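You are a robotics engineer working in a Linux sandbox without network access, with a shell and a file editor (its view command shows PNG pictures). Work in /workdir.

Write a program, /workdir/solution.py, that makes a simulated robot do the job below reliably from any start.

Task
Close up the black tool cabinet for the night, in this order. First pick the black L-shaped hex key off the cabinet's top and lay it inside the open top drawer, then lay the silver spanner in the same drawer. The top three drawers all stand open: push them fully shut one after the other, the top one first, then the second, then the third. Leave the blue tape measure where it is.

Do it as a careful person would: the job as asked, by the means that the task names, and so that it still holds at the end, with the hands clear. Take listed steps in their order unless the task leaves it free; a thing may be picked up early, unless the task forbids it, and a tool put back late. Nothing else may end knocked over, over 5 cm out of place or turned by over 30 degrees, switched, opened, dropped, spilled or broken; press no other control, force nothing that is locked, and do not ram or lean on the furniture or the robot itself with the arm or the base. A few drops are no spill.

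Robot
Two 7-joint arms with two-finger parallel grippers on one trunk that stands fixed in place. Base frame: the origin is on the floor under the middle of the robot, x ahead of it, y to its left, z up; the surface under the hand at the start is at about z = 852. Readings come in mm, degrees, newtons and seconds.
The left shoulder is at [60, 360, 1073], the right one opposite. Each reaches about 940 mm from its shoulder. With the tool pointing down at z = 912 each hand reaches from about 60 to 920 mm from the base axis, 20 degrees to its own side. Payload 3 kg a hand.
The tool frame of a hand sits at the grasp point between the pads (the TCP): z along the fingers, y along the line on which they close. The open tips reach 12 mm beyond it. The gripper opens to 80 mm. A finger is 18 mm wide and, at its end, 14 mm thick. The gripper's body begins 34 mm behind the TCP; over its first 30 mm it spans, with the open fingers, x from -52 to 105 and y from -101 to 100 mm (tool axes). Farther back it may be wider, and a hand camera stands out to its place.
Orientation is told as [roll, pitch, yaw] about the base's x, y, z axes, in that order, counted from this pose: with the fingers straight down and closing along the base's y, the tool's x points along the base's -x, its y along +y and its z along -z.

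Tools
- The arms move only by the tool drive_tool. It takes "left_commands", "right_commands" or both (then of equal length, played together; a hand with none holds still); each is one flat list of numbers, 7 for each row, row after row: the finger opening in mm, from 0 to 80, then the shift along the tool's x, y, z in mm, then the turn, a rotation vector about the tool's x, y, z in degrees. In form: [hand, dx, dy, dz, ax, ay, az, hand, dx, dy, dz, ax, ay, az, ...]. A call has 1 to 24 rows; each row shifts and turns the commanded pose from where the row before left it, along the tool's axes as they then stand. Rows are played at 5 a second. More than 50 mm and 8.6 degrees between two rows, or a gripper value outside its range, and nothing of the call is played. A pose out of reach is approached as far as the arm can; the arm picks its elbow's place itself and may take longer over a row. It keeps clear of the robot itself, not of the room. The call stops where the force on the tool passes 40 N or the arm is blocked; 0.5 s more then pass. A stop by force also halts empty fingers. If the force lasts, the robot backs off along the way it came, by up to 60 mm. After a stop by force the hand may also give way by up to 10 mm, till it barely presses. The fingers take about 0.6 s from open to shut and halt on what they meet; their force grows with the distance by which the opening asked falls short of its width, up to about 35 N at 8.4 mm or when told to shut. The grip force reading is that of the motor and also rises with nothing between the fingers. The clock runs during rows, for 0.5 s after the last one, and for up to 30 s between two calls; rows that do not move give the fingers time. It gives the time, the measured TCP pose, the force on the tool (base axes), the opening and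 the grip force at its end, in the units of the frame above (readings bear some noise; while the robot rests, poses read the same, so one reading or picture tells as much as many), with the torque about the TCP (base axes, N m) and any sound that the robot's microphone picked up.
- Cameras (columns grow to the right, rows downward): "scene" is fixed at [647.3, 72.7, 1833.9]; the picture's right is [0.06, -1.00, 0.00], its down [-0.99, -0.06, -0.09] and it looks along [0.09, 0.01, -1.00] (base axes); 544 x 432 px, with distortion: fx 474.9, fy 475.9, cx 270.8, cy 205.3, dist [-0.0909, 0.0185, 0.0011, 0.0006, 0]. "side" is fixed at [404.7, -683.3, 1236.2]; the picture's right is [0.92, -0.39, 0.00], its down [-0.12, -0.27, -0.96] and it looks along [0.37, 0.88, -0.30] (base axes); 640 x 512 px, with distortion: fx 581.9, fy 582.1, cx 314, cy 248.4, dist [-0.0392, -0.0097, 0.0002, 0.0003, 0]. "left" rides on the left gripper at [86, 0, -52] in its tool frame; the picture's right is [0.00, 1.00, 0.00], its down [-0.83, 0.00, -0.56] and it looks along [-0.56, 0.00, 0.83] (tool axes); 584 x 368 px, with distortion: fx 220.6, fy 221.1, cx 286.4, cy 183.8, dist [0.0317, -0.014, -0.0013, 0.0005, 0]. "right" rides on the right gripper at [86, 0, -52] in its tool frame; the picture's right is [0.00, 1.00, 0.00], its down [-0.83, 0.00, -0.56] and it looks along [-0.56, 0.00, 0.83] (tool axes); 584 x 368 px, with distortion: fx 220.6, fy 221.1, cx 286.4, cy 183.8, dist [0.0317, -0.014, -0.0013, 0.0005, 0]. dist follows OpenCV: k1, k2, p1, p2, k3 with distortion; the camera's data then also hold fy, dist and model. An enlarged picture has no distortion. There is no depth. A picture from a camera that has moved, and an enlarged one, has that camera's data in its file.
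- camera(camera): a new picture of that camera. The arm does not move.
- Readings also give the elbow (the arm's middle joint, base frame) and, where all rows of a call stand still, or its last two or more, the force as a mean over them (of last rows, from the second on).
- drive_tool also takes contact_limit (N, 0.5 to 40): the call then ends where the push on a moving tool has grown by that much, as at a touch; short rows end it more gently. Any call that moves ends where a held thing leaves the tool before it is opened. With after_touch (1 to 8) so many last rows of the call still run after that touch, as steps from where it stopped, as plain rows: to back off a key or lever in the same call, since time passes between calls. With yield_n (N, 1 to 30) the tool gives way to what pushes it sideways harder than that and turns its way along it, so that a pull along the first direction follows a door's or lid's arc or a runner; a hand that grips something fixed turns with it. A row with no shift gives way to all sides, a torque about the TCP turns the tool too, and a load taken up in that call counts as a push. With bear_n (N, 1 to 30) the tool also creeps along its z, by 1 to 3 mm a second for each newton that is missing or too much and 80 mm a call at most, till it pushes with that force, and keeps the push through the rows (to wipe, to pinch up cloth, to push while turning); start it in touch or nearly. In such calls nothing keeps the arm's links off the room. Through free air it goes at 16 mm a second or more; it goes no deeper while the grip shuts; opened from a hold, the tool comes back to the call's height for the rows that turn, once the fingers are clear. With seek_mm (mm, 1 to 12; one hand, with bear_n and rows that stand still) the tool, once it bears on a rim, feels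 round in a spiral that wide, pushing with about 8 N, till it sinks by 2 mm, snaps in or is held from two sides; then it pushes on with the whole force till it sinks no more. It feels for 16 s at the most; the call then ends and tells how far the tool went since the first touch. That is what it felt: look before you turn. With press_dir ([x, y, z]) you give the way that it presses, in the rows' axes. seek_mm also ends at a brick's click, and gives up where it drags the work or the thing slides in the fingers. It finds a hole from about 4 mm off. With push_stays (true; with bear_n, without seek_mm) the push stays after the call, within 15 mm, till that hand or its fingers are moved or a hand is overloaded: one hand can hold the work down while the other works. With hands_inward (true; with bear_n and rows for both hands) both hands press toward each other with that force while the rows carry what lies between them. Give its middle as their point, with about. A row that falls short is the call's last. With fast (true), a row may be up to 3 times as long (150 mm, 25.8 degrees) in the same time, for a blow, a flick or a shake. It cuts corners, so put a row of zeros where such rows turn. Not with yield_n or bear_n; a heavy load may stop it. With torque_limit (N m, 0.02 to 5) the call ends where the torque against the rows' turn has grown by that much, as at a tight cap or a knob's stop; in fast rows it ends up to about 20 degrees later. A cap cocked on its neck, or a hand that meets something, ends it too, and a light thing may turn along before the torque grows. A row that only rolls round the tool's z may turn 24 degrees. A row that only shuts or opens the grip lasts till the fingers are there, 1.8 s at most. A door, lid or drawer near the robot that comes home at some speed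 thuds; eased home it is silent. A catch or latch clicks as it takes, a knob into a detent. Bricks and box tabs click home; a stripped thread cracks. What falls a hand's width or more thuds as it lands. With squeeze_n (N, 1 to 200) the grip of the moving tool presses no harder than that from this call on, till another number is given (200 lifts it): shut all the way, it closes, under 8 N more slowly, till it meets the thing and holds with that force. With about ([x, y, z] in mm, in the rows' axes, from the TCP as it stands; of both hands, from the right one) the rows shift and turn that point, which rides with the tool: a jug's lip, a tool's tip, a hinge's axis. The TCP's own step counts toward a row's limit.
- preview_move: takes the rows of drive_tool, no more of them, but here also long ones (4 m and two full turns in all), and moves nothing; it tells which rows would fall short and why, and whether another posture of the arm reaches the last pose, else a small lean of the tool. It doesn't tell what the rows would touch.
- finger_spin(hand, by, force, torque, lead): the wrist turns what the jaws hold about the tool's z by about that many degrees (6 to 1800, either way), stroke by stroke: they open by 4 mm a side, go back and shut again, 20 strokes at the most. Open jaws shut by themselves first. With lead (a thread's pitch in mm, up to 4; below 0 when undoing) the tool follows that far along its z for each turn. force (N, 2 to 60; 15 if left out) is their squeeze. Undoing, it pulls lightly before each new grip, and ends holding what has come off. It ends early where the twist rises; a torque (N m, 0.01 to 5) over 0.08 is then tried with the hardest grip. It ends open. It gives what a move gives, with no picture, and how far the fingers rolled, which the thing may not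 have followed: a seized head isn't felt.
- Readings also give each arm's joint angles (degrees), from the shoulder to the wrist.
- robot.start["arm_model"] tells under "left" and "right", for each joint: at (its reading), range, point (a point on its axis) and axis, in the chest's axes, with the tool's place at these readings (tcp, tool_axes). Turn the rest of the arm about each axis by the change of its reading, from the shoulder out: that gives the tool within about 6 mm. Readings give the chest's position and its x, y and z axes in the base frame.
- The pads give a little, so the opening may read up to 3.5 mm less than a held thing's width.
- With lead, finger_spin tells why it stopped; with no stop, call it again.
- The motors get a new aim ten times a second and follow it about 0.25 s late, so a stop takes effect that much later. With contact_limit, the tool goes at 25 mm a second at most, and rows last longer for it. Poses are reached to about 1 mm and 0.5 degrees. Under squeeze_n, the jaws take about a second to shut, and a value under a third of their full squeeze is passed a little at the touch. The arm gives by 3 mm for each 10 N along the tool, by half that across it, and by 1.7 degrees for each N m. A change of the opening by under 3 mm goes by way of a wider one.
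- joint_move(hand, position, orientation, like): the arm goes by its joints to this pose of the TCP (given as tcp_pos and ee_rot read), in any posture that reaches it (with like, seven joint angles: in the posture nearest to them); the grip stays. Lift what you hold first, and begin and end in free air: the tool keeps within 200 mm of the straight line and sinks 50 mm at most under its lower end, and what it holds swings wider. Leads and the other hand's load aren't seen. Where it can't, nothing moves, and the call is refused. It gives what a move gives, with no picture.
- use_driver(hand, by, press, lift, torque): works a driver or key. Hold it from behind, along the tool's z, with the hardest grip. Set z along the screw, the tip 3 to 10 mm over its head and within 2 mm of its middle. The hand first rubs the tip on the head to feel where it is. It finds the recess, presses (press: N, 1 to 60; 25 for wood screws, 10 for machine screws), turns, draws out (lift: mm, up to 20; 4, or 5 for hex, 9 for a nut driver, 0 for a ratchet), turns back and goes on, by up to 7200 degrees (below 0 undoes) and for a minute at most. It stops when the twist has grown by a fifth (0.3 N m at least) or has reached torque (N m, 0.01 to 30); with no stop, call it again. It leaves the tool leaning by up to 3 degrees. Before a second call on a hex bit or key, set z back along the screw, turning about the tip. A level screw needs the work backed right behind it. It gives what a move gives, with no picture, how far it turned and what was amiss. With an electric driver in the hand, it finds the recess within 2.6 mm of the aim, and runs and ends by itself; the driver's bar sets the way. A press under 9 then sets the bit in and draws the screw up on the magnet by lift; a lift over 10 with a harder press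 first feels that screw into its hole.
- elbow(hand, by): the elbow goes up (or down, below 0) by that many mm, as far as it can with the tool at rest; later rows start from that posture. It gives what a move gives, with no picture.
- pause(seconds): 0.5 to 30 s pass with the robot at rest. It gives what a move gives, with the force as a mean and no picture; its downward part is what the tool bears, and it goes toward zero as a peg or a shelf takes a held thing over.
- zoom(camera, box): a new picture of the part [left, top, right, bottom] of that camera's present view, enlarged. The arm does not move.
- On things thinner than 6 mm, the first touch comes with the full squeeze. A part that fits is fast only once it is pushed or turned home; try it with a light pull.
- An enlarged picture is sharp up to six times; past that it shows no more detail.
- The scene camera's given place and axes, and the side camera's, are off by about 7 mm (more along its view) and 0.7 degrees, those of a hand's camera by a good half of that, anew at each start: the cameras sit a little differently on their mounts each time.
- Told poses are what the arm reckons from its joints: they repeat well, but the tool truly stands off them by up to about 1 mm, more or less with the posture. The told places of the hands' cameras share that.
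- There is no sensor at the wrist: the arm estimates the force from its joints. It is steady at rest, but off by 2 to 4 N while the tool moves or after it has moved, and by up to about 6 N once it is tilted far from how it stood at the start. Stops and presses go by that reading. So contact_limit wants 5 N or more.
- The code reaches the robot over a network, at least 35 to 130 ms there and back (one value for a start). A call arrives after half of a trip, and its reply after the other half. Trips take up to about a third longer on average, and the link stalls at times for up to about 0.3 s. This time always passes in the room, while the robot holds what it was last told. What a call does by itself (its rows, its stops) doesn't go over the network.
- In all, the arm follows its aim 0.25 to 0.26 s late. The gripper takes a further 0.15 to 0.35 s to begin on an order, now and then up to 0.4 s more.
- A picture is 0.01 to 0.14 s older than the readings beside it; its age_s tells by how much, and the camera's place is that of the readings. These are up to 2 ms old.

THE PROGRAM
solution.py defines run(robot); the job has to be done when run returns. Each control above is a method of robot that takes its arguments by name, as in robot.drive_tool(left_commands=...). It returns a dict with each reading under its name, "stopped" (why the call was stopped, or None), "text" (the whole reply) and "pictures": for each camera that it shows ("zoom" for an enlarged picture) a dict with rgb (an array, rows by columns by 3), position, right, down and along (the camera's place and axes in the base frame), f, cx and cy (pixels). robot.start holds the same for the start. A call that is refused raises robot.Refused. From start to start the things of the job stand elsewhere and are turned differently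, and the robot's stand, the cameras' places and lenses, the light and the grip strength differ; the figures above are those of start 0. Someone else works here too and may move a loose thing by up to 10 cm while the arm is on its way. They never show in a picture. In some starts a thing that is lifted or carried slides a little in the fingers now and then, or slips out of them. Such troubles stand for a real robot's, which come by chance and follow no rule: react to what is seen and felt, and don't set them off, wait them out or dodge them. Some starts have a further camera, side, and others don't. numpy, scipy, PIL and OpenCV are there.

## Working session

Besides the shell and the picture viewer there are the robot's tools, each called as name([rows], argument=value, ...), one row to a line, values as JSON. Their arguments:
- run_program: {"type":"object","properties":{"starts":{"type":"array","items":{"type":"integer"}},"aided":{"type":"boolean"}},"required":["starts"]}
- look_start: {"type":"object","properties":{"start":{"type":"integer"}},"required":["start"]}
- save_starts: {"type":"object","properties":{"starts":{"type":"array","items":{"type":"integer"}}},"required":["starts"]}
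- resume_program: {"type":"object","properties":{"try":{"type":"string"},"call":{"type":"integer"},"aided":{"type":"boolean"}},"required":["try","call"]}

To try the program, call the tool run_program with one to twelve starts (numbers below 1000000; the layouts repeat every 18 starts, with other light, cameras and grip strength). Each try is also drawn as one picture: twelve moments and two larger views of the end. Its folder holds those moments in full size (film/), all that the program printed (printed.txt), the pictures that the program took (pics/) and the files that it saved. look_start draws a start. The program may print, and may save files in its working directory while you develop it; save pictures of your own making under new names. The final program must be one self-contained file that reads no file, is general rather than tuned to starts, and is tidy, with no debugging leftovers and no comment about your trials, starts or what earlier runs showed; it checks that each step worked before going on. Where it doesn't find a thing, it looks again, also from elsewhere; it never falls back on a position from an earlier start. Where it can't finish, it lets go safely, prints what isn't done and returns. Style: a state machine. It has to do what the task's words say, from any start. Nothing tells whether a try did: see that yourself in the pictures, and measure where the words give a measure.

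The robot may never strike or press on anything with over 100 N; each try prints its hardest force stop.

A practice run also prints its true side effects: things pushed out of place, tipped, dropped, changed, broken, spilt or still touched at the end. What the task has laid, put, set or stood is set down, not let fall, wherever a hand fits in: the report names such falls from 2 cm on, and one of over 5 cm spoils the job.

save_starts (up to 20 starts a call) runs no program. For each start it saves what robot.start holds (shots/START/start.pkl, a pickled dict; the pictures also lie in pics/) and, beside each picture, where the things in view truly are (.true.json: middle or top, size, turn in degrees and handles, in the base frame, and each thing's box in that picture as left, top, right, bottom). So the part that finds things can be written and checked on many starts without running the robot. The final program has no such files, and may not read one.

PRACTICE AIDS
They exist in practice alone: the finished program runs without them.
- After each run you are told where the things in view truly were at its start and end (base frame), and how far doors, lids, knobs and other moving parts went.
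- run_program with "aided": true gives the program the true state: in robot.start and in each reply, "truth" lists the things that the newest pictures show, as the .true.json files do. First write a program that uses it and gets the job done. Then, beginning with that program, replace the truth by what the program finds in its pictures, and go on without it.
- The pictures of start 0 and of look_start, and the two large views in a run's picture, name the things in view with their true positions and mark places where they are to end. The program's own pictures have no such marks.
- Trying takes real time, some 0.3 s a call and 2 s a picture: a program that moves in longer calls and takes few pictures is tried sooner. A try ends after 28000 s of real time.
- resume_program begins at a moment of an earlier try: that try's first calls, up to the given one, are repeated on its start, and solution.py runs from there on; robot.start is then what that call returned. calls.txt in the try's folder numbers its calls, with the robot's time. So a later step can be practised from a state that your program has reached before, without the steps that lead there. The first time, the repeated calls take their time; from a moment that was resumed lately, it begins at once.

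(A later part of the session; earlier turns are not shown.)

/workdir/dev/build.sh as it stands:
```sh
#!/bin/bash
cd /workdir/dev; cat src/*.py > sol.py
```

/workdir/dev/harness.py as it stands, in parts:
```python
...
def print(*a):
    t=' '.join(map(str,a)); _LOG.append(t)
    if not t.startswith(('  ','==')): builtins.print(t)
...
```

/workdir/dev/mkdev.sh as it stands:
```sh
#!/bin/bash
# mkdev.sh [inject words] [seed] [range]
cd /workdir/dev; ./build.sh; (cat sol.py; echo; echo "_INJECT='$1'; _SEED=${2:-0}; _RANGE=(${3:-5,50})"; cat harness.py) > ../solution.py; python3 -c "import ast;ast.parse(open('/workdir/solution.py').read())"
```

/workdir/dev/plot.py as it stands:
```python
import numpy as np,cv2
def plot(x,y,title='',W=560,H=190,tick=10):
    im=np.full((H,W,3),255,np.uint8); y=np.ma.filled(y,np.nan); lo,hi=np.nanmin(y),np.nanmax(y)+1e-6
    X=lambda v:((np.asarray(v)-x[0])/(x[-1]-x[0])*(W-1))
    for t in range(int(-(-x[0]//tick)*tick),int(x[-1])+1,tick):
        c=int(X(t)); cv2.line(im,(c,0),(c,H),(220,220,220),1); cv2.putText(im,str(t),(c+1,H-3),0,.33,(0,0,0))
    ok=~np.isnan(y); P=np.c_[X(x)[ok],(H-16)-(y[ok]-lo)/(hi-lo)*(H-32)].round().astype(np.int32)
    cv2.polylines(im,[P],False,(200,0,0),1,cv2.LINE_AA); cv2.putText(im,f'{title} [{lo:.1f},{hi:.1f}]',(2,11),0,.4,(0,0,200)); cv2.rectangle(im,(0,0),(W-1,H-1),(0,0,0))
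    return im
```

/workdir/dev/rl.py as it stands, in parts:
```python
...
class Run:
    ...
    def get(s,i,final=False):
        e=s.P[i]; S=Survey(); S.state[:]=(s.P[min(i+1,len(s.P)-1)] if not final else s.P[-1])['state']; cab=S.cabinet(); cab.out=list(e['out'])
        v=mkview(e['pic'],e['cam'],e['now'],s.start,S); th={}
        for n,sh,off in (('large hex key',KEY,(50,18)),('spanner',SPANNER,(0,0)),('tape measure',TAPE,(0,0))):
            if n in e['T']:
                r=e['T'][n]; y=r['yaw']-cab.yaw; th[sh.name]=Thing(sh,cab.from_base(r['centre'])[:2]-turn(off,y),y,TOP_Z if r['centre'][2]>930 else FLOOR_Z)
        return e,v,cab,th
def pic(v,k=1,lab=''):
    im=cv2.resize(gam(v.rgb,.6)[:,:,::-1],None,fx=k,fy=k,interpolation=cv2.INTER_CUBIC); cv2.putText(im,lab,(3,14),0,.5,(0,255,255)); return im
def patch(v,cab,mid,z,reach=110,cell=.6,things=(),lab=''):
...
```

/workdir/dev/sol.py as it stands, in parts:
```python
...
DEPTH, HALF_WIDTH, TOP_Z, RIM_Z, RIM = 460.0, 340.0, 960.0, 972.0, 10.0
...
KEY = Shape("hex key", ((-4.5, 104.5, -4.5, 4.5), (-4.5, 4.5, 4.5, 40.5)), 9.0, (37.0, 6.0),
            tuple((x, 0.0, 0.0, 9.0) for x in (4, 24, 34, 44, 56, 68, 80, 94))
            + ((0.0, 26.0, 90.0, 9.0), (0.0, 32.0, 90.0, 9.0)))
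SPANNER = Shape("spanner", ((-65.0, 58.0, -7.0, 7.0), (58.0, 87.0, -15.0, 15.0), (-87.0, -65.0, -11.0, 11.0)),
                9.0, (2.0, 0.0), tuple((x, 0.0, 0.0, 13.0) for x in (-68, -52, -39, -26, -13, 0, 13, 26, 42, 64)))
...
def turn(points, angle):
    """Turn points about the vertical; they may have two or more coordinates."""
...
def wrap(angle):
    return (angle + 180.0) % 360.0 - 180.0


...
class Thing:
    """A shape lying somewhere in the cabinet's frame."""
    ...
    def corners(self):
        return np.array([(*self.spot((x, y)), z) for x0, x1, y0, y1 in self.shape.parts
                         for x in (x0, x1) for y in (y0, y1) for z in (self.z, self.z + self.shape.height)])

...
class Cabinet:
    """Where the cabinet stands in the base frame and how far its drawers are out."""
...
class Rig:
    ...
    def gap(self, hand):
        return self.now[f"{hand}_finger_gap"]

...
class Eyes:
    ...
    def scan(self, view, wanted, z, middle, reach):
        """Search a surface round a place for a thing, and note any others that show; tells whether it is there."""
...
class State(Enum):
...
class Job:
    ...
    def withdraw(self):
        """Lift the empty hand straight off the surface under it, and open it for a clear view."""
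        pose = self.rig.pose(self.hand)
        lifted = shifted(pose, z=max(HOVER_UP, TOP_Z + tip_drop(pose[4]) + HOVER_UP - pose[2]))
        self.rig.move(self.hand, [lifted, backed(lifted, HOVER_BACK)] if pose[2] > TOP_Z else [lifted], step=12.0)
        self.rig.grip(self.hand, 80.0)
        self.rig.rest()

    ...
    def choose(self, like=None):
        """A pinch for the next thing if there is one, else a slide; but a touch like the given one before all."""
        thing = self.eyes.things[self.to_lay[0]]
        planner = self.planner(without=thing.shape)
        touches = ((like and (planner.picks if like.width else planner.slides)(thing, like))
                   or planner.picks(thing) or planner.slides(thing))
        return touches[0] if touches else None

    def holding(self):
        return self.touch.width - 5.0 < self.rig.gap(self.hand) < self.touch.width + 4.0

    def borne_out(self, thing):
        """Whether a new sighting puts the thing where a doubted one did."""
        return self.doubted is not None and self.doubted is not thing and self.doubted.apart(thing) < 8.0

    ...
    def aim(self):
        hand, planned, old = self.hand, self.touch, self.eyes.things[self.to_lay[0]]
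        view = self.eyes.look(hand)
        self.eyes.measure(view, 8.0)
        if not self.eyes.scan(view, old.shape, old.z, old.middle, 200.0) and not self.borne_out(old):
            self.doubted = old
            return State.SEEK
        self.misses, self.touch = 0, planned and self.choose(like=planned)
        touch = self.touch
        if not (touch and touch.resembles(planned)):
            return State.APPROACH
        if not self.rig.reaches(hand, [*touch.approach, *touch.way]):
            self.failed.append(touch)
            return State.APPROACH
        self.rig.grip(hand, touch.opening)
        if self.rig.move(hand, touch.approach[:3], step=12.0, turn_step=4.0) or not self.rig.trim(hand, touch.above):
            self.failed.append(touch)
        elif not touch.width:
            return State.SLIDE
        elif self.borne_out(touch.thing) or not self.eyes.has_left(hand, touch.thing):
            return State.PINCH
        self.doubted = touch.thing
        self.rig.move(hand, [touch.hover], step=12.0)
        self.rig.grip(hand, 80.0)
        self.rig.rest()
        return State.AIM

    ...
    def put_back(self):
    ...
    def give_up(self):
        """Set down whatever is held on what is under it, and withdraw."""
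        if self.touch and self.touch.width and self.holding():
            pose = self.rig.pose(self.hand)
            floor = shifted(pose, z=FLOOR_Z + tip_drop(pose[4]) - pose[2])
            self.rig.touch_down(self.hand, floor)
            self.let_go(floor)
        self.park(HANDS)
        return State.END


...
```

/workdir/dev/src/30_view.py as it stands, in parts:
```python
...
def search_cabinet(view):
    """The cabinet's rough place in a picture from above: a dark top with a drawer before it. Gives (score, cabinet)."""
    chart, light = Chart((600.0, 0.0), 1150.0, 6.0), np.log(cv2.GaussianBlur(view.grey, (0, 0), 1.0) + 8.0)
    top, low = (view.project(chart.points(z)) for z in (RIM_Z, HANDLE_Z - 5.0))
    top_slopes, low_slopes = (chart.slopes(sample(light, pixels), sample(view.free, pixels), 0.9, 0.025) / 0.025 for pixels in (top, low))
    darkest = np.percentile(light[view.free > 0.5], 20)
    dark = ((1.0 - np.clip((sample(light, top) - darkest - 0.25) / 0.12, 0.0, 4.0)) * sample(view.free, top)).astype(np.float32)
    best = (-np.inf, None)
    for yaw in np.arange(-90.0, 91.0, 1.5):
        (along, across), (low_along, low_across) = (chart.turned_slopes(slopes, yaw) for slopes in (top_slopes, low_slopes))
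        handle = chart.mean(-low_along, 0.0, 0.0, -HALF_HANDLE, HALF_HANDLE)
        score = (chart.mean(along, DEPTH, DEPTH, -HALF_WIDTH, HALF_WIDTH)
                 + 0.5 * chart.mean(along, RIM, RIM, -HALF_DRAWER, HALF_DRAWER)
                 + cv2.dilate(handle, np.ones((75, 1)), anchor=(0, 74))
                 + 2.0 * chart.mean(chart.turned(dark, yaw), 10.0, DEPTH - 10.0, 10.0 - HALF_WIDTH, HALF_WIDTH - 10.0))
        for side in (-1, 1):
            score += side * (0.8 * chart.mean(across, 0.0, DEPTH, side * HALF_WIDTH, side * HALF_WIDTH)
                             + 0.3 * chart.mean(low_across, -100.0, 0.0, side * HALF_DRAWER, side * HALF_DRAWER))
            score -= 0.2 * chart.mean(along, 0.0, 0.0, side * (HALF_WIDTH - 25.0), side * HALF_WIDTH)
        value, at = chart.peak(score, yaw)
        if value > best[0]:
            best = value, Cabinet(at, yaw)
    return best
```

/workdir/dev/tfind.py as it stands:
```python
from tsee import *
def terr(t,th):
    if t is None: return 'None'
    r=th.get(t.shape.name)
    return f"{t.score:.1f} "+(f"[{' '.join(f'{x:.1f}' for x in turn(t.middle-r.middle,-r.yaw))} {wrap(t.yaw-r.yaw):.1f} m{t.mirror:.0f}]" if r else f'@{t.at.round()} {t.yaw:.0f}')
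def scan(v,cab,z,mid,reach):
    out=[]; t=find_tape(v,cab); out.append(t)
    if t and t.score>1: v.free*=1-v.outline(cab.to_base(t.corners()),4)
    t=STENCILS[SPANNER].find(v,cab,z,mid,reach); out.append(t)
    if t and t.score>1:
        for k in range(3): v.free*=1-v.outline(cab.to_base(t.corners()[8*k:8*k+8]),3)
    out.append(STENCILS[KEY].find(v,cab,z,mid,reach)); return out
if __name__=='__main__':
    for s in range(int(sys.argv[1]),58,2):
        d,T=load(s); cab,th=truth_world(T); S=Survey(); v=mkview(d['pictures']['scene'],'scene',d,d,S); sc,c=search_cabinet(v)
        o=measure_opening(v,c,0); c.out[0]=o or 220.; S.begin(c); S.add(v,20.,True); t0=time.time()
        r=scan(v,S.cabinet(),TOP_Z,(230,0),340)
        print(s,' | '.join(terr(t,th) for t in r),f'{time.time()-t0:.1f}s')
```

```bash
cd /workdir/dev && grep -n "value > best\|1.7 \* np.percentile\|best = (-np.inf" src/*.py; for s in 3 16 8; do echo "######## $s"; grep -E "^==|FIND (hex|span)|PLAN|HAS_LEFT|pic|CAB" ../runs/011_start$s/log.txt | awk '/== SEEK/{n++} n>=1' | grep -B8 -A6 "== SEEK" | cut -c1-130; done; grep -h -A12 "== SURVEY" ../runs/00[789]*/log.txt | grep CAB | cut -c1-75
```

```text
src/30_view.py:129:    best = (-np.inf, None)
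src/30_view.py:142:        if value > best[0]:
src/32_survey.py:12:    if np.median(light[:5]) > 1.7 * np.percentile(sample(view.grey, mat) + 8.0, 40):
######## 3
== SEEK t50 call34
  #41 pic4 zoom scene
  FIND spanner s4.1 [81 -45] 113 z960 err[-7.7 -0.7] 0.9
  FIND hex key s3.2 [188 233] 133 z960 err[-5.8 3.0] 0.2
== APPROACH t59 call41
  PLAN forced left [162 211 984 -167 48] -> [88 200 984 -167 48] [158 256] 133
== AIM t72 call48
--
  #132 pic13 camera left
  FIND hex key s3.7 [-34 107] 139 z852 err[3.9 -0.0] 0.6
== APPROACH t202 call132
  PLAN forced right [105 -106 984 158 48] -> [59 -273 984 114 48] [80 -43] 113
== AIM t223 call145
  #146 pic14 camera right
  CAB [-0.4 -0.3 0.0 3.0] doubt [0.6 0.7 0.1 1.3] [26, 9] [-0.0 -0.5 10.9 -0.3 -0.0 -0.0]
  FIND spanner s0.2 [97 -83] 112 z960 err[-49.3 -0.3] -0.0
== SEEK t223 call146
  #154 pic15 zoom scene
  FIND spanner s4.2 [82 -45] 113 z960 err[-7.8 -0.9] 0.8
== APPROACH t233 call154
  PLAN forced right [55 15 984 173 48] -> [42 -147 984 151 48] [81 -43] 113
== AIM t246 call161
  #162 pic16 camera right
######## 16
== SEEK t55 call38
  #45 pic4 zoom scene
  FIND spanner s4.5 [181 -135] 106 z960 err[9.5 -5.0] 1.2
  FIND hex key s2.0 [440 -315] 180 z960 err[289.2 386.0] -69.0
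== APPROACH t64 call45
  PLAN None
== SEEK t64 call45
  #53 pic5 camera left
  CAB [0.6 -0.6 -0.1 -1.0] doubt [0.5 0.7 0.1 1.0] [26, 14] [-1.2 0.2 1.0 -0.1 -0.1 -0.1]
  FIND spanner s0.2 [313 106] 170 z960 err[206.8 -193.8] 65.2
  FIND hex key s3.1 [156 140] 249 z960 err[-4.6 0.8] -0.1
== APPROACH t80 call53
  PLAN pick left [180 131 975 -201 30] sw0.0 open29.0 cost57 -> [-86 120 867 -192 30] n3 0.1s
######## 8
== SEEK t27 call19
  #24 pic3 zoom scene
  FIND spanner s3.6 [130 -155] 242 z960 err[-2.6 0.1] -0.5
  FIND hex key s2.3 [54 173] 333 z960 err[2.4 0.1] -1.1
== APPROACH t33 call24
  PLAN forced left [65 194 984 -102 48] -> [161 207 984 -102 48] [90 162] 333
== AIM t43 call28
--
  CAB [-0.1 0.4 -0.0 0.7] doubt [0.6 0.5 0.1 1.1] [26, 8] [-3.5 2.1 4.7 -0.0 0.3 0.2]
  FIND spanner s3.0 [127 -157] 240 z960 err[-0.9 -1.0] -1.6
  PLAN forced left [158 -98 984 -165 48] -> [117 -45 984 -165 48] [126 -158] 240
== SLIDE t191 call122
== AIM t206 call131
  #132 pic14 camera left
  CAB [0.1 0.3 -0.0 1.0] doubt [0.6 0.4 0.1 1.1] [26, 4] [-3.4 2.0 4.7 -0.0 0.3 0.2]
  FIND spanner s0.9 [112 -63] 242 z960 err[-50.2 -0.3] -0.9
== SEEK t206 call132
  #139 pic15 zoom scene
  FIND spanner s3.7 [90 -105] 243 z960 err[-3.1 -0.9] -0.4
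== APPROACH t214 call139
  PLAN pick left [90 -105 973 -117 -5] sw15.0 open39.0 cost23 -> [-106 -80 865 -138 -5] n3 0.9s
== AIM t225 call145
  #146 pic16 camera left
  CAB [-0.4 2.9 -0.1 -0.3] doubt [3.6 4.3 0.3 1.7] [15, 20] [-1.7 0.8 4.3 -
  CAB [-2.4 2.7 -0.5 0.8] doubt [1.7 5.8 0.3 1.7] [19, 19] [-0.5 0.2 4.0 0.
  CAB [1.5 0.2 -0.2 -0.9] doubt [1.4 4.8 0.3 1.6] [24, 20] [-0.2 2.1 -0.3 -
  CAB [0.1 -3.0 0.0 0.6] doubt [1.3 5.1 0.3 1.6] [23, 21] [2.6 -1.3 -3.1 -0
  CAB [0.0 -7.0 0.0 2.4] doubt [1.4 5.2 0.3 2.0] [22, 21] [-0.2 -0.9 -4.8 -
  CAB [-1.6 -0.9 -0.3 0.8] doubt [1.2 1.6 0.3 1.7] [21, 17] [1.0 2.6 7.5 -0
  CAB [1.6 8.4 0.3 0.8] doubt [1.7 5.5 0.3 2.0] [21, 18] [0.5 -3.9 3.7 0.3 
  CAB [0.3 6.9 0.1 0.3] doubt [1.5 5.4 0.3 1.7] [17, 20] [1.1 4.3 9.9 0.1 0
  CAB [-0.3 1.0 -0.0 0.9] doubt [1.9 2.0 0.3 1.5] [13, 18] [4.2 0.3 3.1 -0.
  CAB [0.6 0.5 0.0 -0.8] doubt [1.7 1.8 0.3 1.3] [21, 20] [4.3 1.8 -1.0 -0.
  CAB [-0.9 2.7 0.1 0.5] doubt [2.4 2.6 0.3 1.4] [14, 21] [-2.9 1.6 4.6 -0.
  CAB [0.4 3.7 -0.2 0.8] doubt [1.4 5.2 0.3 1.7] [24, 20] [0.3 2.5 -2.8 0.1
  CAB [1.6 -6.7 -0.3 -0.9] doubt [1.3 4.8 0.3 1.5] [25, 21] [-3.1 -0.4 -0.0
  CAB [0.9 2.2 0.1 -0.9] doubt [1.4 5.2 0.3 1.7] [18, 20] [-0.1 0.3 -0.0 -0
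  CAB [-0.1 1.7 0.1 0.2] doubt [1.4 5.2 0.3 1.6] [21, 20] [-1.0 -1.4 0.4 0.
  CAB [0.5 -0.9 -0.1 -0.4] doubt [1.1 1.6 0.2 1.4] [23, 25] [-5.4 4.3 7.8 -
  CAB [1.9 4.8 0.3 -0.4] doubt [1.5 5.4 0.3 1.8] [21, 19] [-1.6 0.3 0.8 0.1
  CAB [-0.1 3.5 0.2 1.4] doubt [1.7 1.9 0.3 1.5] [21, 19] [-1.6 0.5 -2.8 0.
```

```bash
cd /workdir/dev && python3 - <<'E'
p='src/30_view.py'; s=open(p).read()
n=len(s)
s=s.replace('''a dark top with a drawer before it. Gives (score, cabinet)."""''','''a dark top with a drawer toward the robot. Gives (score, cabinet)."""''')
s=s.replace("    best = (-np.inf, None)\n","    best = -np.inf, Cabinet(np.array([2000.0, 0.0]), 0.0)\n")
s=s.replace("        if value > best[0]:\n","        if value > best[0] and turn(at, -yaw)[0] > 300.0:\n")
s=s.replace("The cabinet's rough place in a picture from above:","The cabinet's rough place in a picture:")
open(p,'w').write(s); print(len(s)-n)
E
./build.sh; python3 - <<'E'
import os; os.chdir('/workdir/dev'); import sys; sys.path.insert(0,'.')
from rl import *
ims=[]
for n,i in (('011_start3',14),('011_start8',14)):
    e,v,cab,th=Run(n).get(i); ims+=[pic(v,1,n),cv2.resize(patch(v,cab,th['spanner'].middle,TOP_Z,things=[(th['spanner'],(0,255,0))]),(368,368))]
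cv2.imwrite('m1.png',np.vstack([np.hstack(ims[:2]),np.hstack(ims[2:])]))
E
```

```text
57
```

View /workdir/dev/m1.png

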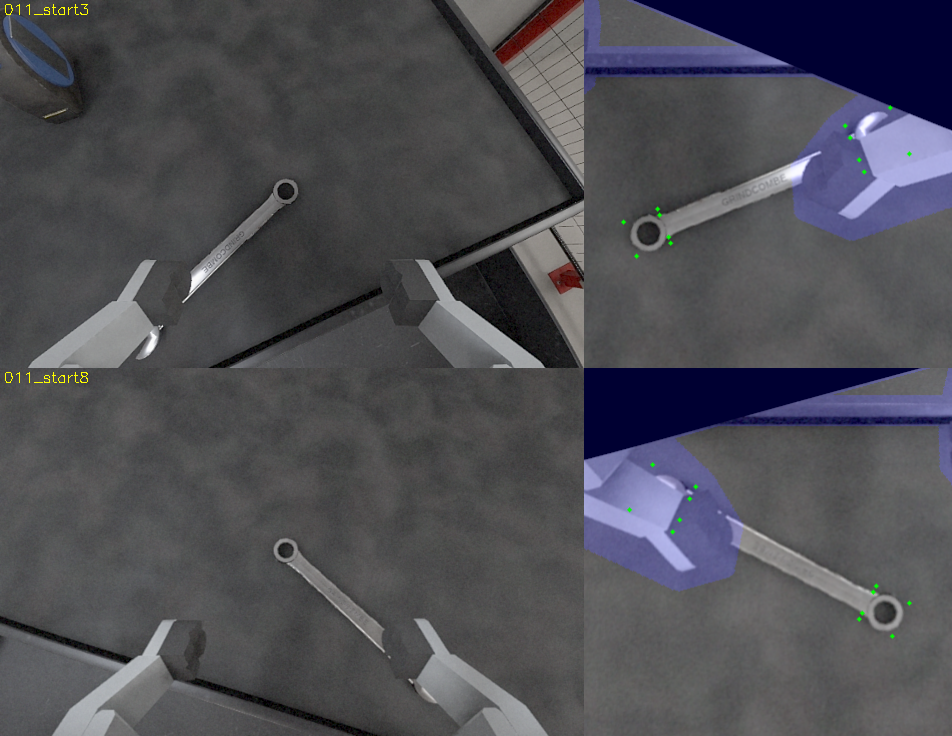

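```bash
cd /workdir/dev && python3 - <<'E'
p='src/50_job.py'; s=open(p).read()
def rep(a,b):
    global s
    assert s.count(a)==1,a
    s=s.replace(a,b)
rep('''        if not self.eyes.scan(view, old.shape, old.z, old.middle, 200.0) and not self.borne_out(old):
            self.doubted = old
            return State.SEEK
        self.misses, self.touch = 0, planned and self.choose(like=planned)
        touch = self.touch
''','''        if self.eyes.scan(view, old.shape, old.z, old.middle, 200.0):
            self.misses = 0
        elif not self.borne_out(old):
            self.doubted = old
            return State.SEEK
        self.touch = touch = planned and self.choose(like=planned)
''')
rep('''        return self.touch.width - 5.0 < self.rig.gap(self.hand) < self.touch.width + 4.0
''','''        if not (self.touch and self.touch.width) or self.rig.opening[self.hand]:
            return False
        return self.touch.width - 5.0 < self.rig.gap(self.hand) < self.touch.width + 4.0
''')
rep('''        """Set down whatever is held on what is under it, and withdraw."""
        if self.touch and self.touch.width and self.holding():
''','''        """Set down whatever is held, where it came from or else on what is under it, and withdraw."""
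        if self.holding():
            self.put_back()
        if self.holding():
''')
open(p,'w').write(s)
E
./build.sh; sed -n '/^class Job/,$p' sol.py
```

```text
class Job:
    """The state machine. Each state has a method of its name, which returns the next state."""

    VISITS = {State.LOCATE: 3, State.SURVEY: 3, State.SEEK: 8, State.SHUT: 4}

    def __init__(self, robot):
        self.rig = Rig(robot)
        self.eyes = Eyes(self.rig)
        self.to_lay, self.to_shut, self.mishaps = [KEY, SPANNER], [0, 1, 2], []
        self.at_work, self.hand = set(HANDS), None
        self.touch, self.failed, self.doubted = None, [], None
        self.visits, self.misses, self.inspections = Counter(), 0, 0

    def run(self):
        state = State.LOCATE
        while state is not State.END:
            self.visits[state] += 1
            if self.visits[state] > self.VISITS.get(state, 20):
                state = State.GIVE_UP
            try:
                state = getattr(self, state.name.lower())()
            except Exception as trouble:
                print(f"Step {state.name} broke off: {trouble!r}")
                state = State.END if state is State.GIVE_UP else State.GIVE_UP
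        left = ([f"the {shape.name} isn't laid in the drawer" for shape in self.to_lay]
                + [f"the {DRAWERS[index]} drawer isn't shut" for index in self.to_shut])
        if left:
            print("Not done: " + "; ".join(left) + ".", *self.mishaps)
        else:
            print("The three drawers are shut.", *(self.mishaps or ["The hex key and the spanner are laid in the top one."]))

    # ------------------------------------------------------------ shared steps

    def planner(self, without=None):
        return Planner(self.rig.cabinet, self.rig.arms, self.eyes.others(without), self.failed)

    def next_step(self):
        self.touch, self.failed, self.doubted = None, [], None
        self.visits, self.misses = Counter(), 0
        if self.to_lay:
            return State.APPROACH if self.to_lay[0] in self.eyes.things else State.SEEK
        return State.SHUT if self.to_shut else State.INSPECT

    def glide(self, hand, waypoints, swivel):
        """Go along a way by the joints; tells why it stopped early, else None."""
        for pose, lean in self.planner().hops(hand, self.rig.pose(hand), waypoints, swivel):
            stopped = self.rig.swing(hand, pose, lean)
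            if stopped:
                return stopped
        return None

    def park(self, hands):
        for hand in sorted(self.at_work & set(hands)):
            planner = self.planner()
            pose = planner.parking(hand)
            way = planner.route(hand, self.rig.pose(hand), pose, self.rig.opening[hand])
            if not self.glide(hand, way, (planner.elbow(hand, [pose]) or (0.0,))[0]):
                self.at_work.discard(hand)
            self.rig.rest()

    def travel(self, hand, pose, swivel, opening):
        """Bring an empty hand to a pose, with the other one out of its way; tells whether it got there."""
        self.park(set(HANDS) - {hand})
        self.at_work.add(hand)
        self.hand = hand
        way = self.planner().route(hand, self.rig.pose(hand), pose, max(opening, self.rig.opening[hand]))
        self.rig.grip(hand, min(opening, self.rig.opening[hand]))
        stopped = self.glide(hand, way, swivel)
        self.rig.grip(hand, opening)
        return not stopped and self.rig.trim(hand, pose)

    def withdraw(self):
        """Lift the empty hand straight off the surface under it, and open it for a clear view."""
        pose = self.rig.pose(self.hand)
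        lifted = shifted(pose, z=max(HOVER_UP, TOP_Z + tip_drop(pose[4]) + HOVER_UP - pose[2]))
        self.rig.move(self.hand, [lifted, backed(lifted, HOVER_BACK)] if pose[2] > TOP_Z else [lifted], step=12.0)
        self.rig.grip(self.hand, 80.0)
        self.rig.rest()

    def let_go(self, pose):
        """Ease the held thing off the surface that it has touched, release it there and withdraw."""
        self.rig.move(self.hand, [shifted(pose, z=self.rig.pose(self.hand)[2] + 1.0 - pose[2])])
        self.rig.grip(self.hand, self.touch.width + RELEASE)
        self.withdraw()

    def choose(self, like=None):
        """A pinch for the next thing if there is one, else a slide; but a touch like the given one before all."""
        thing = self.eyes.things[self.to_lay[0]]
        planner = self.planner(without=thing.shape)
        touches = ((like and (planner.picks if like.width else planner.slides)(thing, like))
                   or planner.picks(thing) or planner.slides(thing))
        return touches[0] if touches else None

    def holding(self):
        if not (self.touch and self.touch.width) or self.rig.opening[self.hand]:
            return False
        return self.touch.width - 5.0 < self.rig.gap(self.hand) < self.touch.width + 4.0

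    def borne_out(self, thing):
        """Whether a new sighting puts the thing where a doubted one did."""
        return self.doubted is not None and self.doubted is not thing and self.doubted.apart(thing) < 8.0

    # ------------------------------------------------------------ finding the cabinet and the things

    def locate(self):
        """Look from above and, where that didn't serve, with one hand's camera and then with the other's."""
        camera = ("scene", *HANDS)[self.visits[State.LOCATE] - 1]
        if camera == "scene":
            self.rig.refer_to(search_cabinet(self.eyes.scene)[1])
            self.park(HANDS)
        else:
            lookout = [*self.rig.cabinet.from_base((400.0, 180.0 * SIDE[camera], 1230.0)), -self.rig.cabinet.yaw, 0.0]
            self.travel(camera, np.array(lookout), 0.0, 80.0)
        view = self.eyes.look(camera)
        score, cabinet = search_cabinet(view)
        cabinet.out[0] = measure_opening(view, cabinet, 0)
        if score < 2.5 or not cabinet.out[0]:
            return State.LOCATE
        self.eyes.survey.begin(cabinet)
        self.eyes.measure(view, 20.0 if camera == "scene" else 30.0, with_drawer=True)
        return State.SURVEY

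    def survey(self):
        """Look back over the front rim at the drawer."""
        stands = self.planner().stands((hand, np.array([a, b, TRAVEL_Z - 10.0, -SIDE[hand] * yaw, 0.0])) for hand in HANDS
                                       for a, yaw in ((0.0, 155.0), (30.0, 125.0)) for b in (-240.0, -150.0, -50.0, 50.0, 150.0, 240.0))
        for hand, pose, swivel in stands[self.visits[State.SURVEY] - 1:][:1]:
            if self.travel(hand, pose, swivel, 80.0):
                self.eyes.measure(self.eyes.look(hand), 25.0, with_drawer=True)
                if self.eyes.survey.doubt[3] < 2.0:
                    return State.SEEK
        return State.SURVEY

    def seek(self):
        """Search the whole top and the drawer: from above and, where that didn't serve, with a hand's camera."""
        wanted, out = self.to_lay[0], self.rig.cabinet.out[0]
        surfaces = ((TOP_Z, 0.0, DEPTH), (FLOOR_Z, -out, 0.0))
        self.misses += 1
        if self.misses % 2:
            self.park(HANDS)
            for z, a0, a1 in surfaces:
                if self.eyes.scan(self.eyes.close_up(a0, a1, z), wanted, z, ((a0 + a1) / 2, 0.0), HALF_WIDTH):
                    return State.APPROACH
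            return State.SEEK
        for a, b in ((130.0, 190.0), (130.0, 0.0), (130.0, -190.0), (-130.0, -150.0), (-130.0, 150.0)):
            stands = (stand for back in (0.0, 60.0, 120.0) for stand in self.planner().stands(
                (hand, np.array([a - back, b, TRAVEL_Z + 20.0, yaw, 34.0])) for hand in HANDS for yaw in (135.0, 180.0, 225.0)))
            for hand, pose, swivel in itertools.islice(stands, 1):
                if self.travel(hand, pose, swivel, 80.0):
                    view = self.eyes.look(hand)
                    self.eyes.measure(view, 8.0)
                    if any(self.eyes.scan(view, wanted, z, (a + 50.0, b), 260.0) for z, _, _ in surfaces):
                        return State.APPROACH
        if self.visits[State.LAY] or self.visits[State.RECOVER]:
            self.mishaps.append(f"The {self.to_lay.pop(0).name} left the hand and wasn't seen again; it may not be in the drawer.")
            return self.next_step()
        return State.SEEK

    # ------------------------------------------------------------ laying a thing in the drawer

    def approach(self):
        self.touch = touch = self.choose()
        if touch is None:
            if self.eyes.things[self.to_lay[0]].z == FLOOR_Z:
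                self.mishaps.append(f"The {self.to_lay.pop(0).name} slipped into the top drawer and lies where it fell, out of the hand's reach.")
                return self.next_step()
            self.failed = []
            return State.SEEK
        if self.travel(touch.hand, touch.hover, touch.swivel, 80.0):
            return State.AIM
        self.failed.append(touch)
        return State.APPROACH

    def aim(self):
        hand, planned, old = self.hand, self.touch, self.eyes.things[self.to_lay[0]]
        view = self.eyes.look(hand)
        self.eyes.measure(view, 8.0)
        if self.eyes.scan(view, old.shape, old.z, old.middle, 200.0):
            self.misses = 0
        elif not self.borne_out(old):
            self.doubted = old
            return State.SEEK
        self.touch = touch = planned and self.choose(like=planned)
        if not (touch and touch.resembles(planned)):
            return State.APPROACH
        if not self.rig.reaches(hand, [*touch.approach, *touch.way]):
            self.failed.append(touch)
            return State.APPROACH
        self.rig.grip(hand, touch.opening)
        if self.rig.move(hand, touch.approach[:3], step=12.0, turn_step=4.0) or not self.rig.trim(hand, touch.above):
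            self.failed.append(touch)
        elif not touch.width:
            return State.SLIDE
        elif self.borne_out(touch.thing) or not self.eyes.has_left(hand, touch.thing):
            return State.PINCH
        self.doubted = touch.thing
        self.rig.move(hand, [touch.hover], step=12.0)
        self.rig.grip(hand, 80.0)
        self.rig.rest()
        return State.AIM

    def slide(self):
        touch, hand = self.touch, self.hand
        height = self.rig.touch_down(hand, touch.pose)
        if -5.5 < height < 4.0:
            self.rig.move(hand, [shifted(touch.pose, z=height - 1.0)])
            self.rig.move(hand, [shifted(touch.way[0], z=height - 1.0)], step=6.0, turn_step=2.0, contact_limit=20.0)
            self.rig.rest()
            end = self.rig.pose(hand)
            self.eyes.things[touch.thing.shape] = touch.thing.moved(touch.pose[:2], end[:2] - touch.pose[:2], end[3] - touch.pose[3])
        self.withdraw()
        self.failed.append(touch)
        self.touch = None
        return State.AIM

    def pinch(self):
        touch, hand = self.touch, self.hand
        height = self.rig.touch_down(hand, touch.pose)
        if height < 2.8:
            self.rig.move(hand, [shifted(touch.pose, z=height + 1.0)])
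            self.rig.grip(hand, 0.0)
            self.rig.rest()
            if self.holding():
                return State.CARRY
            self.rig.grip(hand, touch.opening)
        self.withdraw()
        self.failed.append(touch)
        self.doubted = touch.thing
        return State.AIM

    def carry(self):
        touch, hand = self.touch, self.hand
        stopped = self.rig.move(hand, touch.way[:1], step=8.0)
        if not stopped and self.holding():
            stopped = self.glide(hand, touch.way[1:-1], touch.swivel)
        if not stopped and self.holding():
            stopped = not self.rig.trim(hand, touch.way[-2])
        if not self.holding():
            return State.RECOVER
        return State.PUT_BACK if stopped else State.LAY

    def put_back(self):
        touch, hand = self.touch, self.hand
        pose = self.rig.pose(hand)
        self.failed.append(touch)
        for waypoint in (shifted(pose, z=touch.way[0][2] - pose[2]), touch.way[0]):
            if self.rig.move(hand, [waypoint], step=12.0, turn_step=4.0) and self.holding():
                return State.GIVE_UP
            if not self.holding():
                return State.RECOVER
        self.rig.touch_down(hand, touch.pose)
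        self.let_go(touch.pose)
        return State.AIM

    def recover(self):
        shape, place = self.to_lay[0], self.rig.pose(self.hand)[:2]
        del self.eyes.things[shape]
        self.rig.grip(self.hand, self.touch.width + RELEASE)
        self.withdraw()
        view = self.eyes.look(self.hand)
        found = any(self.eyes.scan(view, shape, z, place, 230.0) for z in (TOP_Z, FLOOR_Z)[::1 if place[0] > 0.0 else -1])
        return State.APPROACH if found else State.SEEK

    def lay(self):
        touch, berth = self.touch, self.touch.way[-1]
        height = self.rig.touch_down(self.hand, berth)
        if not self.holding():
            return State.RECOVER
        if height > 15.0:
            return State.PUT_BACK
        self.let_go(berth)
        laid = touch.thing.moved(touch.pose[:2], berth[:2] - touch.pose[:2], berth[3] - touch.pose[3])
        laid.z = FLOOR_Z
        self.eyes.things[laid.shape] = laid
        return State.CONFIRM

    def confirm(self):
        laid = self.eyes.things[self.to_lay[0]]
        if not self.eyes.scan(self.eyes.look(self.hand), laid.shape, FLOOR_Z, laid.middle, 130.0):
            self.park(HANDS)
            if not self.eyes.scan(self.eyes.close_up(-self.rig.cabinet.out[0], 0.0, FLOOR_Z), laid.shape, FLOOR_Z, laid.middle, 200.0):
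                return State.SEEK
        self.to_lay.pop(0)
        return self.next_step()

    # ------------------------------------------------------------ shutting the drawers

    def shut(self):
        index, cabinet = self.to_shut[0], self.rig.cabinet
        if index or self.failed:
            cabinet.out[index] = measure_opening(self.eyes.look("scene"), cabinet, index) or cabinet.out[index]
        self.eyes.things = {shape: thing for shape, thing in self.eyes.things.items() if thing.z == TOP_Z}
        pushes = self.planner().pushes(index, self.hand)
        if not pushes:
            return State.GIVE_UP
        push, hand = pushes[0], pushes[0].hand
        self.failed.append(push)
        if not self.travel(hand, push.pose(push.length), push.swivel, 0.0) or not self.rig.reaches(hand, push.stations[1:]):
            return State.SHUT
        quick = np.linspace(push.length, 20.0, int(push.length / 15.0) + 2)[1:]
        if not self.rig.follow(hand, [push.pose(out) for out in quick], contact_limit=22.0):
            self.rig.follow(hand, [push.pose(out) for out in np.arange(18.5, -11.0, -1.25)], contact_limit=15.0)
        self.rig.rest()
        end = self.rig.pose(hand)
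        left = push.pose(0.0)[0] - end[0]
        self.rig.move(hand, [shifted(end, a=-70.0)], step=12.0)
        self.rig.rest()
        if left > 5.0:
            cabinet.out[index] = left
            return State.SHUT
        cabinet.out[self.to_shut.pop(0)] = 0.0
        return self.next_step()

    def inspect(self):
        self.park(HANDS)
        view, cabinet = self.eyes.look("scene"), self.rig.cabinet
        cabinet.out = [measure_opening(view, cabinet, index) or 0.0 for index in range(3)]
        self.to_shut = [index for index in range(3) if cabinet.out[index]]
        self.inspections += 1
        return self.next_step() if self.to_shut and self.inspections < 3 else State.END

    def give_up(self):
        """Set down whatever is held, where it came from or else on what is under it, and withdraw."""
        if self.holding():
            self.put_back()
        if self.holding():
            pose = self.rig.pose(self.hand)
            floor = shifted(pose, z=FLOOR_Z + tip_drop(pose[4]) - pose[2])
            self.rig.touch_down(self.hand, floor)
            self.let_go(floor)
        self.park(HANDS)
        return State.END


def run(robot):
    Job(robot).run()
```

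```bash
cd /workdir/dev && cat > t9.py <<'E'
from rl import *
import os
for d in sorted(glob.glob('/workdir/runs/00[789]_*')+glob.glob('/workdir/runs/01*')):
    if not os.path.exists(d+'/pics.pkl'): continue
    R=Run(d); out=[]
    for i,e in enumerate(R.P):
        if e['tag']=='CONFIRM' and R.P[i-1]['tag']!='CONFIRM':
            e,v,cab,th=R.get(i); n='spanner' if e['things'].get('spanner',(0,0,960))[2]<900 else 'hex key'; sh=SPANNER if n=='spanner' else KEY
            est=Thing(sh,*e['things'][n]); t=th[n]; a=t.corners()[:,0]
            out.append(f"{n[:3]} {turn(t.middle-est.middle,-t.yaw).round().astype(int)} {wrap(t.yaw-est.yaw):.0f} a[{a.min():.0f},{a.max():.0f}]"+(' 2nd look' if i+1<len(R.P) and R.P[i+1]['tag']=='CONFIRM' else ''))
    print(d[-11:],' | '.join(out))
E
python3 t9.py
```

```text
/007_start0 hex [-7 -1] 0 a[-133,-17] | spa [1 1] 1 a[-184,-29]
/007_start1 hex [ 5 -1] 0 a[-108,-9] | spa [-2  1] 1 a[-163,-18]
/007_start2 hex [-4 -1] 0 a[-134,-25] | spa [-2  1] 1 a[-165,-20]
/007_start3 hex [-8  0] 0 a[-124,-16] | spa [1 0] 1 a[-158,-13]
/007_start4 hex [-7  1] 1 a[-125,-17] | spa [-1  0] -0 a[-170,-14]
/007_start5 hex [-7 -1] -0 a[-134,-18] | spa [1 0] 1 a[-185,-22]
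008_start10 spa [3 0] 1 a[-169,-21]
008_start11 hex [-4 -1] -1 a[-136,-28] | spa [-2  2] 1 a[-171,-22]
/008_start6 hex [-3  0] 0 a[-138,-29] | spa [1 1] 1 a[-168,-10]
/008_start7 hex [-7  1] 0 a[-188,-81] | spa [5 2] 1 a[-176,-18]
/008_start8 hex [-3  0] 0 a[-124,-18] | spa [1 0] 1 a[-176,-31]
/008_start9 hex [-3 -1] 0 a[-124,-79] | spa [-1  0] 0 a[-170,-24]
009_start12 hex [4 0] 0 a[-130,-16] | spa [-1  1] 1 a[-169,-25]
009_start13 hex [-3 -1] -0 a[-171,-55] | spa [3 1] 1 a[-169,-24]
009_start14 hex [-1 -3] -0 a[-83,-16] | spa [1 0] -0 a[-185,-11]
009_start15 hex [1 0] 0 a[-129,-12] | spa [4 0] 1 a[-174,-29]
009_start16 hex [-1 -2] -0 a[-140,-73] | spa [3 1] 1 a[-180,-32]
009_start17 hex [-3 -1] -0 a[-134,-16] | spa [0 0] 1 a[-187,-16]
/010_start0 
/010_start1 hex [-3  4] -2 a[-145,-37]
010_start12 hex [-28 -19] 158 a[-146,-37]
010_start14 hex [  0 -25] -0 a[-110,-33] | spa [-2  1] 1 a[-170,-15] 2nd look
010_start15 hex [ 0 -1] -0 a[-184,-67]
/010_start2 hex [-3  2] -1 a[-156,-48]
011_start13 
011_start16 hex [ 0 -1] 0 a[-125,-48]
011_start17 hex [-1  5] -0 a[-147,-71]
/011_start3 hex [-4 -1] -0 a[-112,-25]
/011_start4 hex [-7  0] 0 a[-121,-15]
/011_start8 hex [-3  0] 0 a[-124,-17]
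```

```bash
cd /workdir/dev && ./mkdev.sh ""
```

```text
(no output)
```

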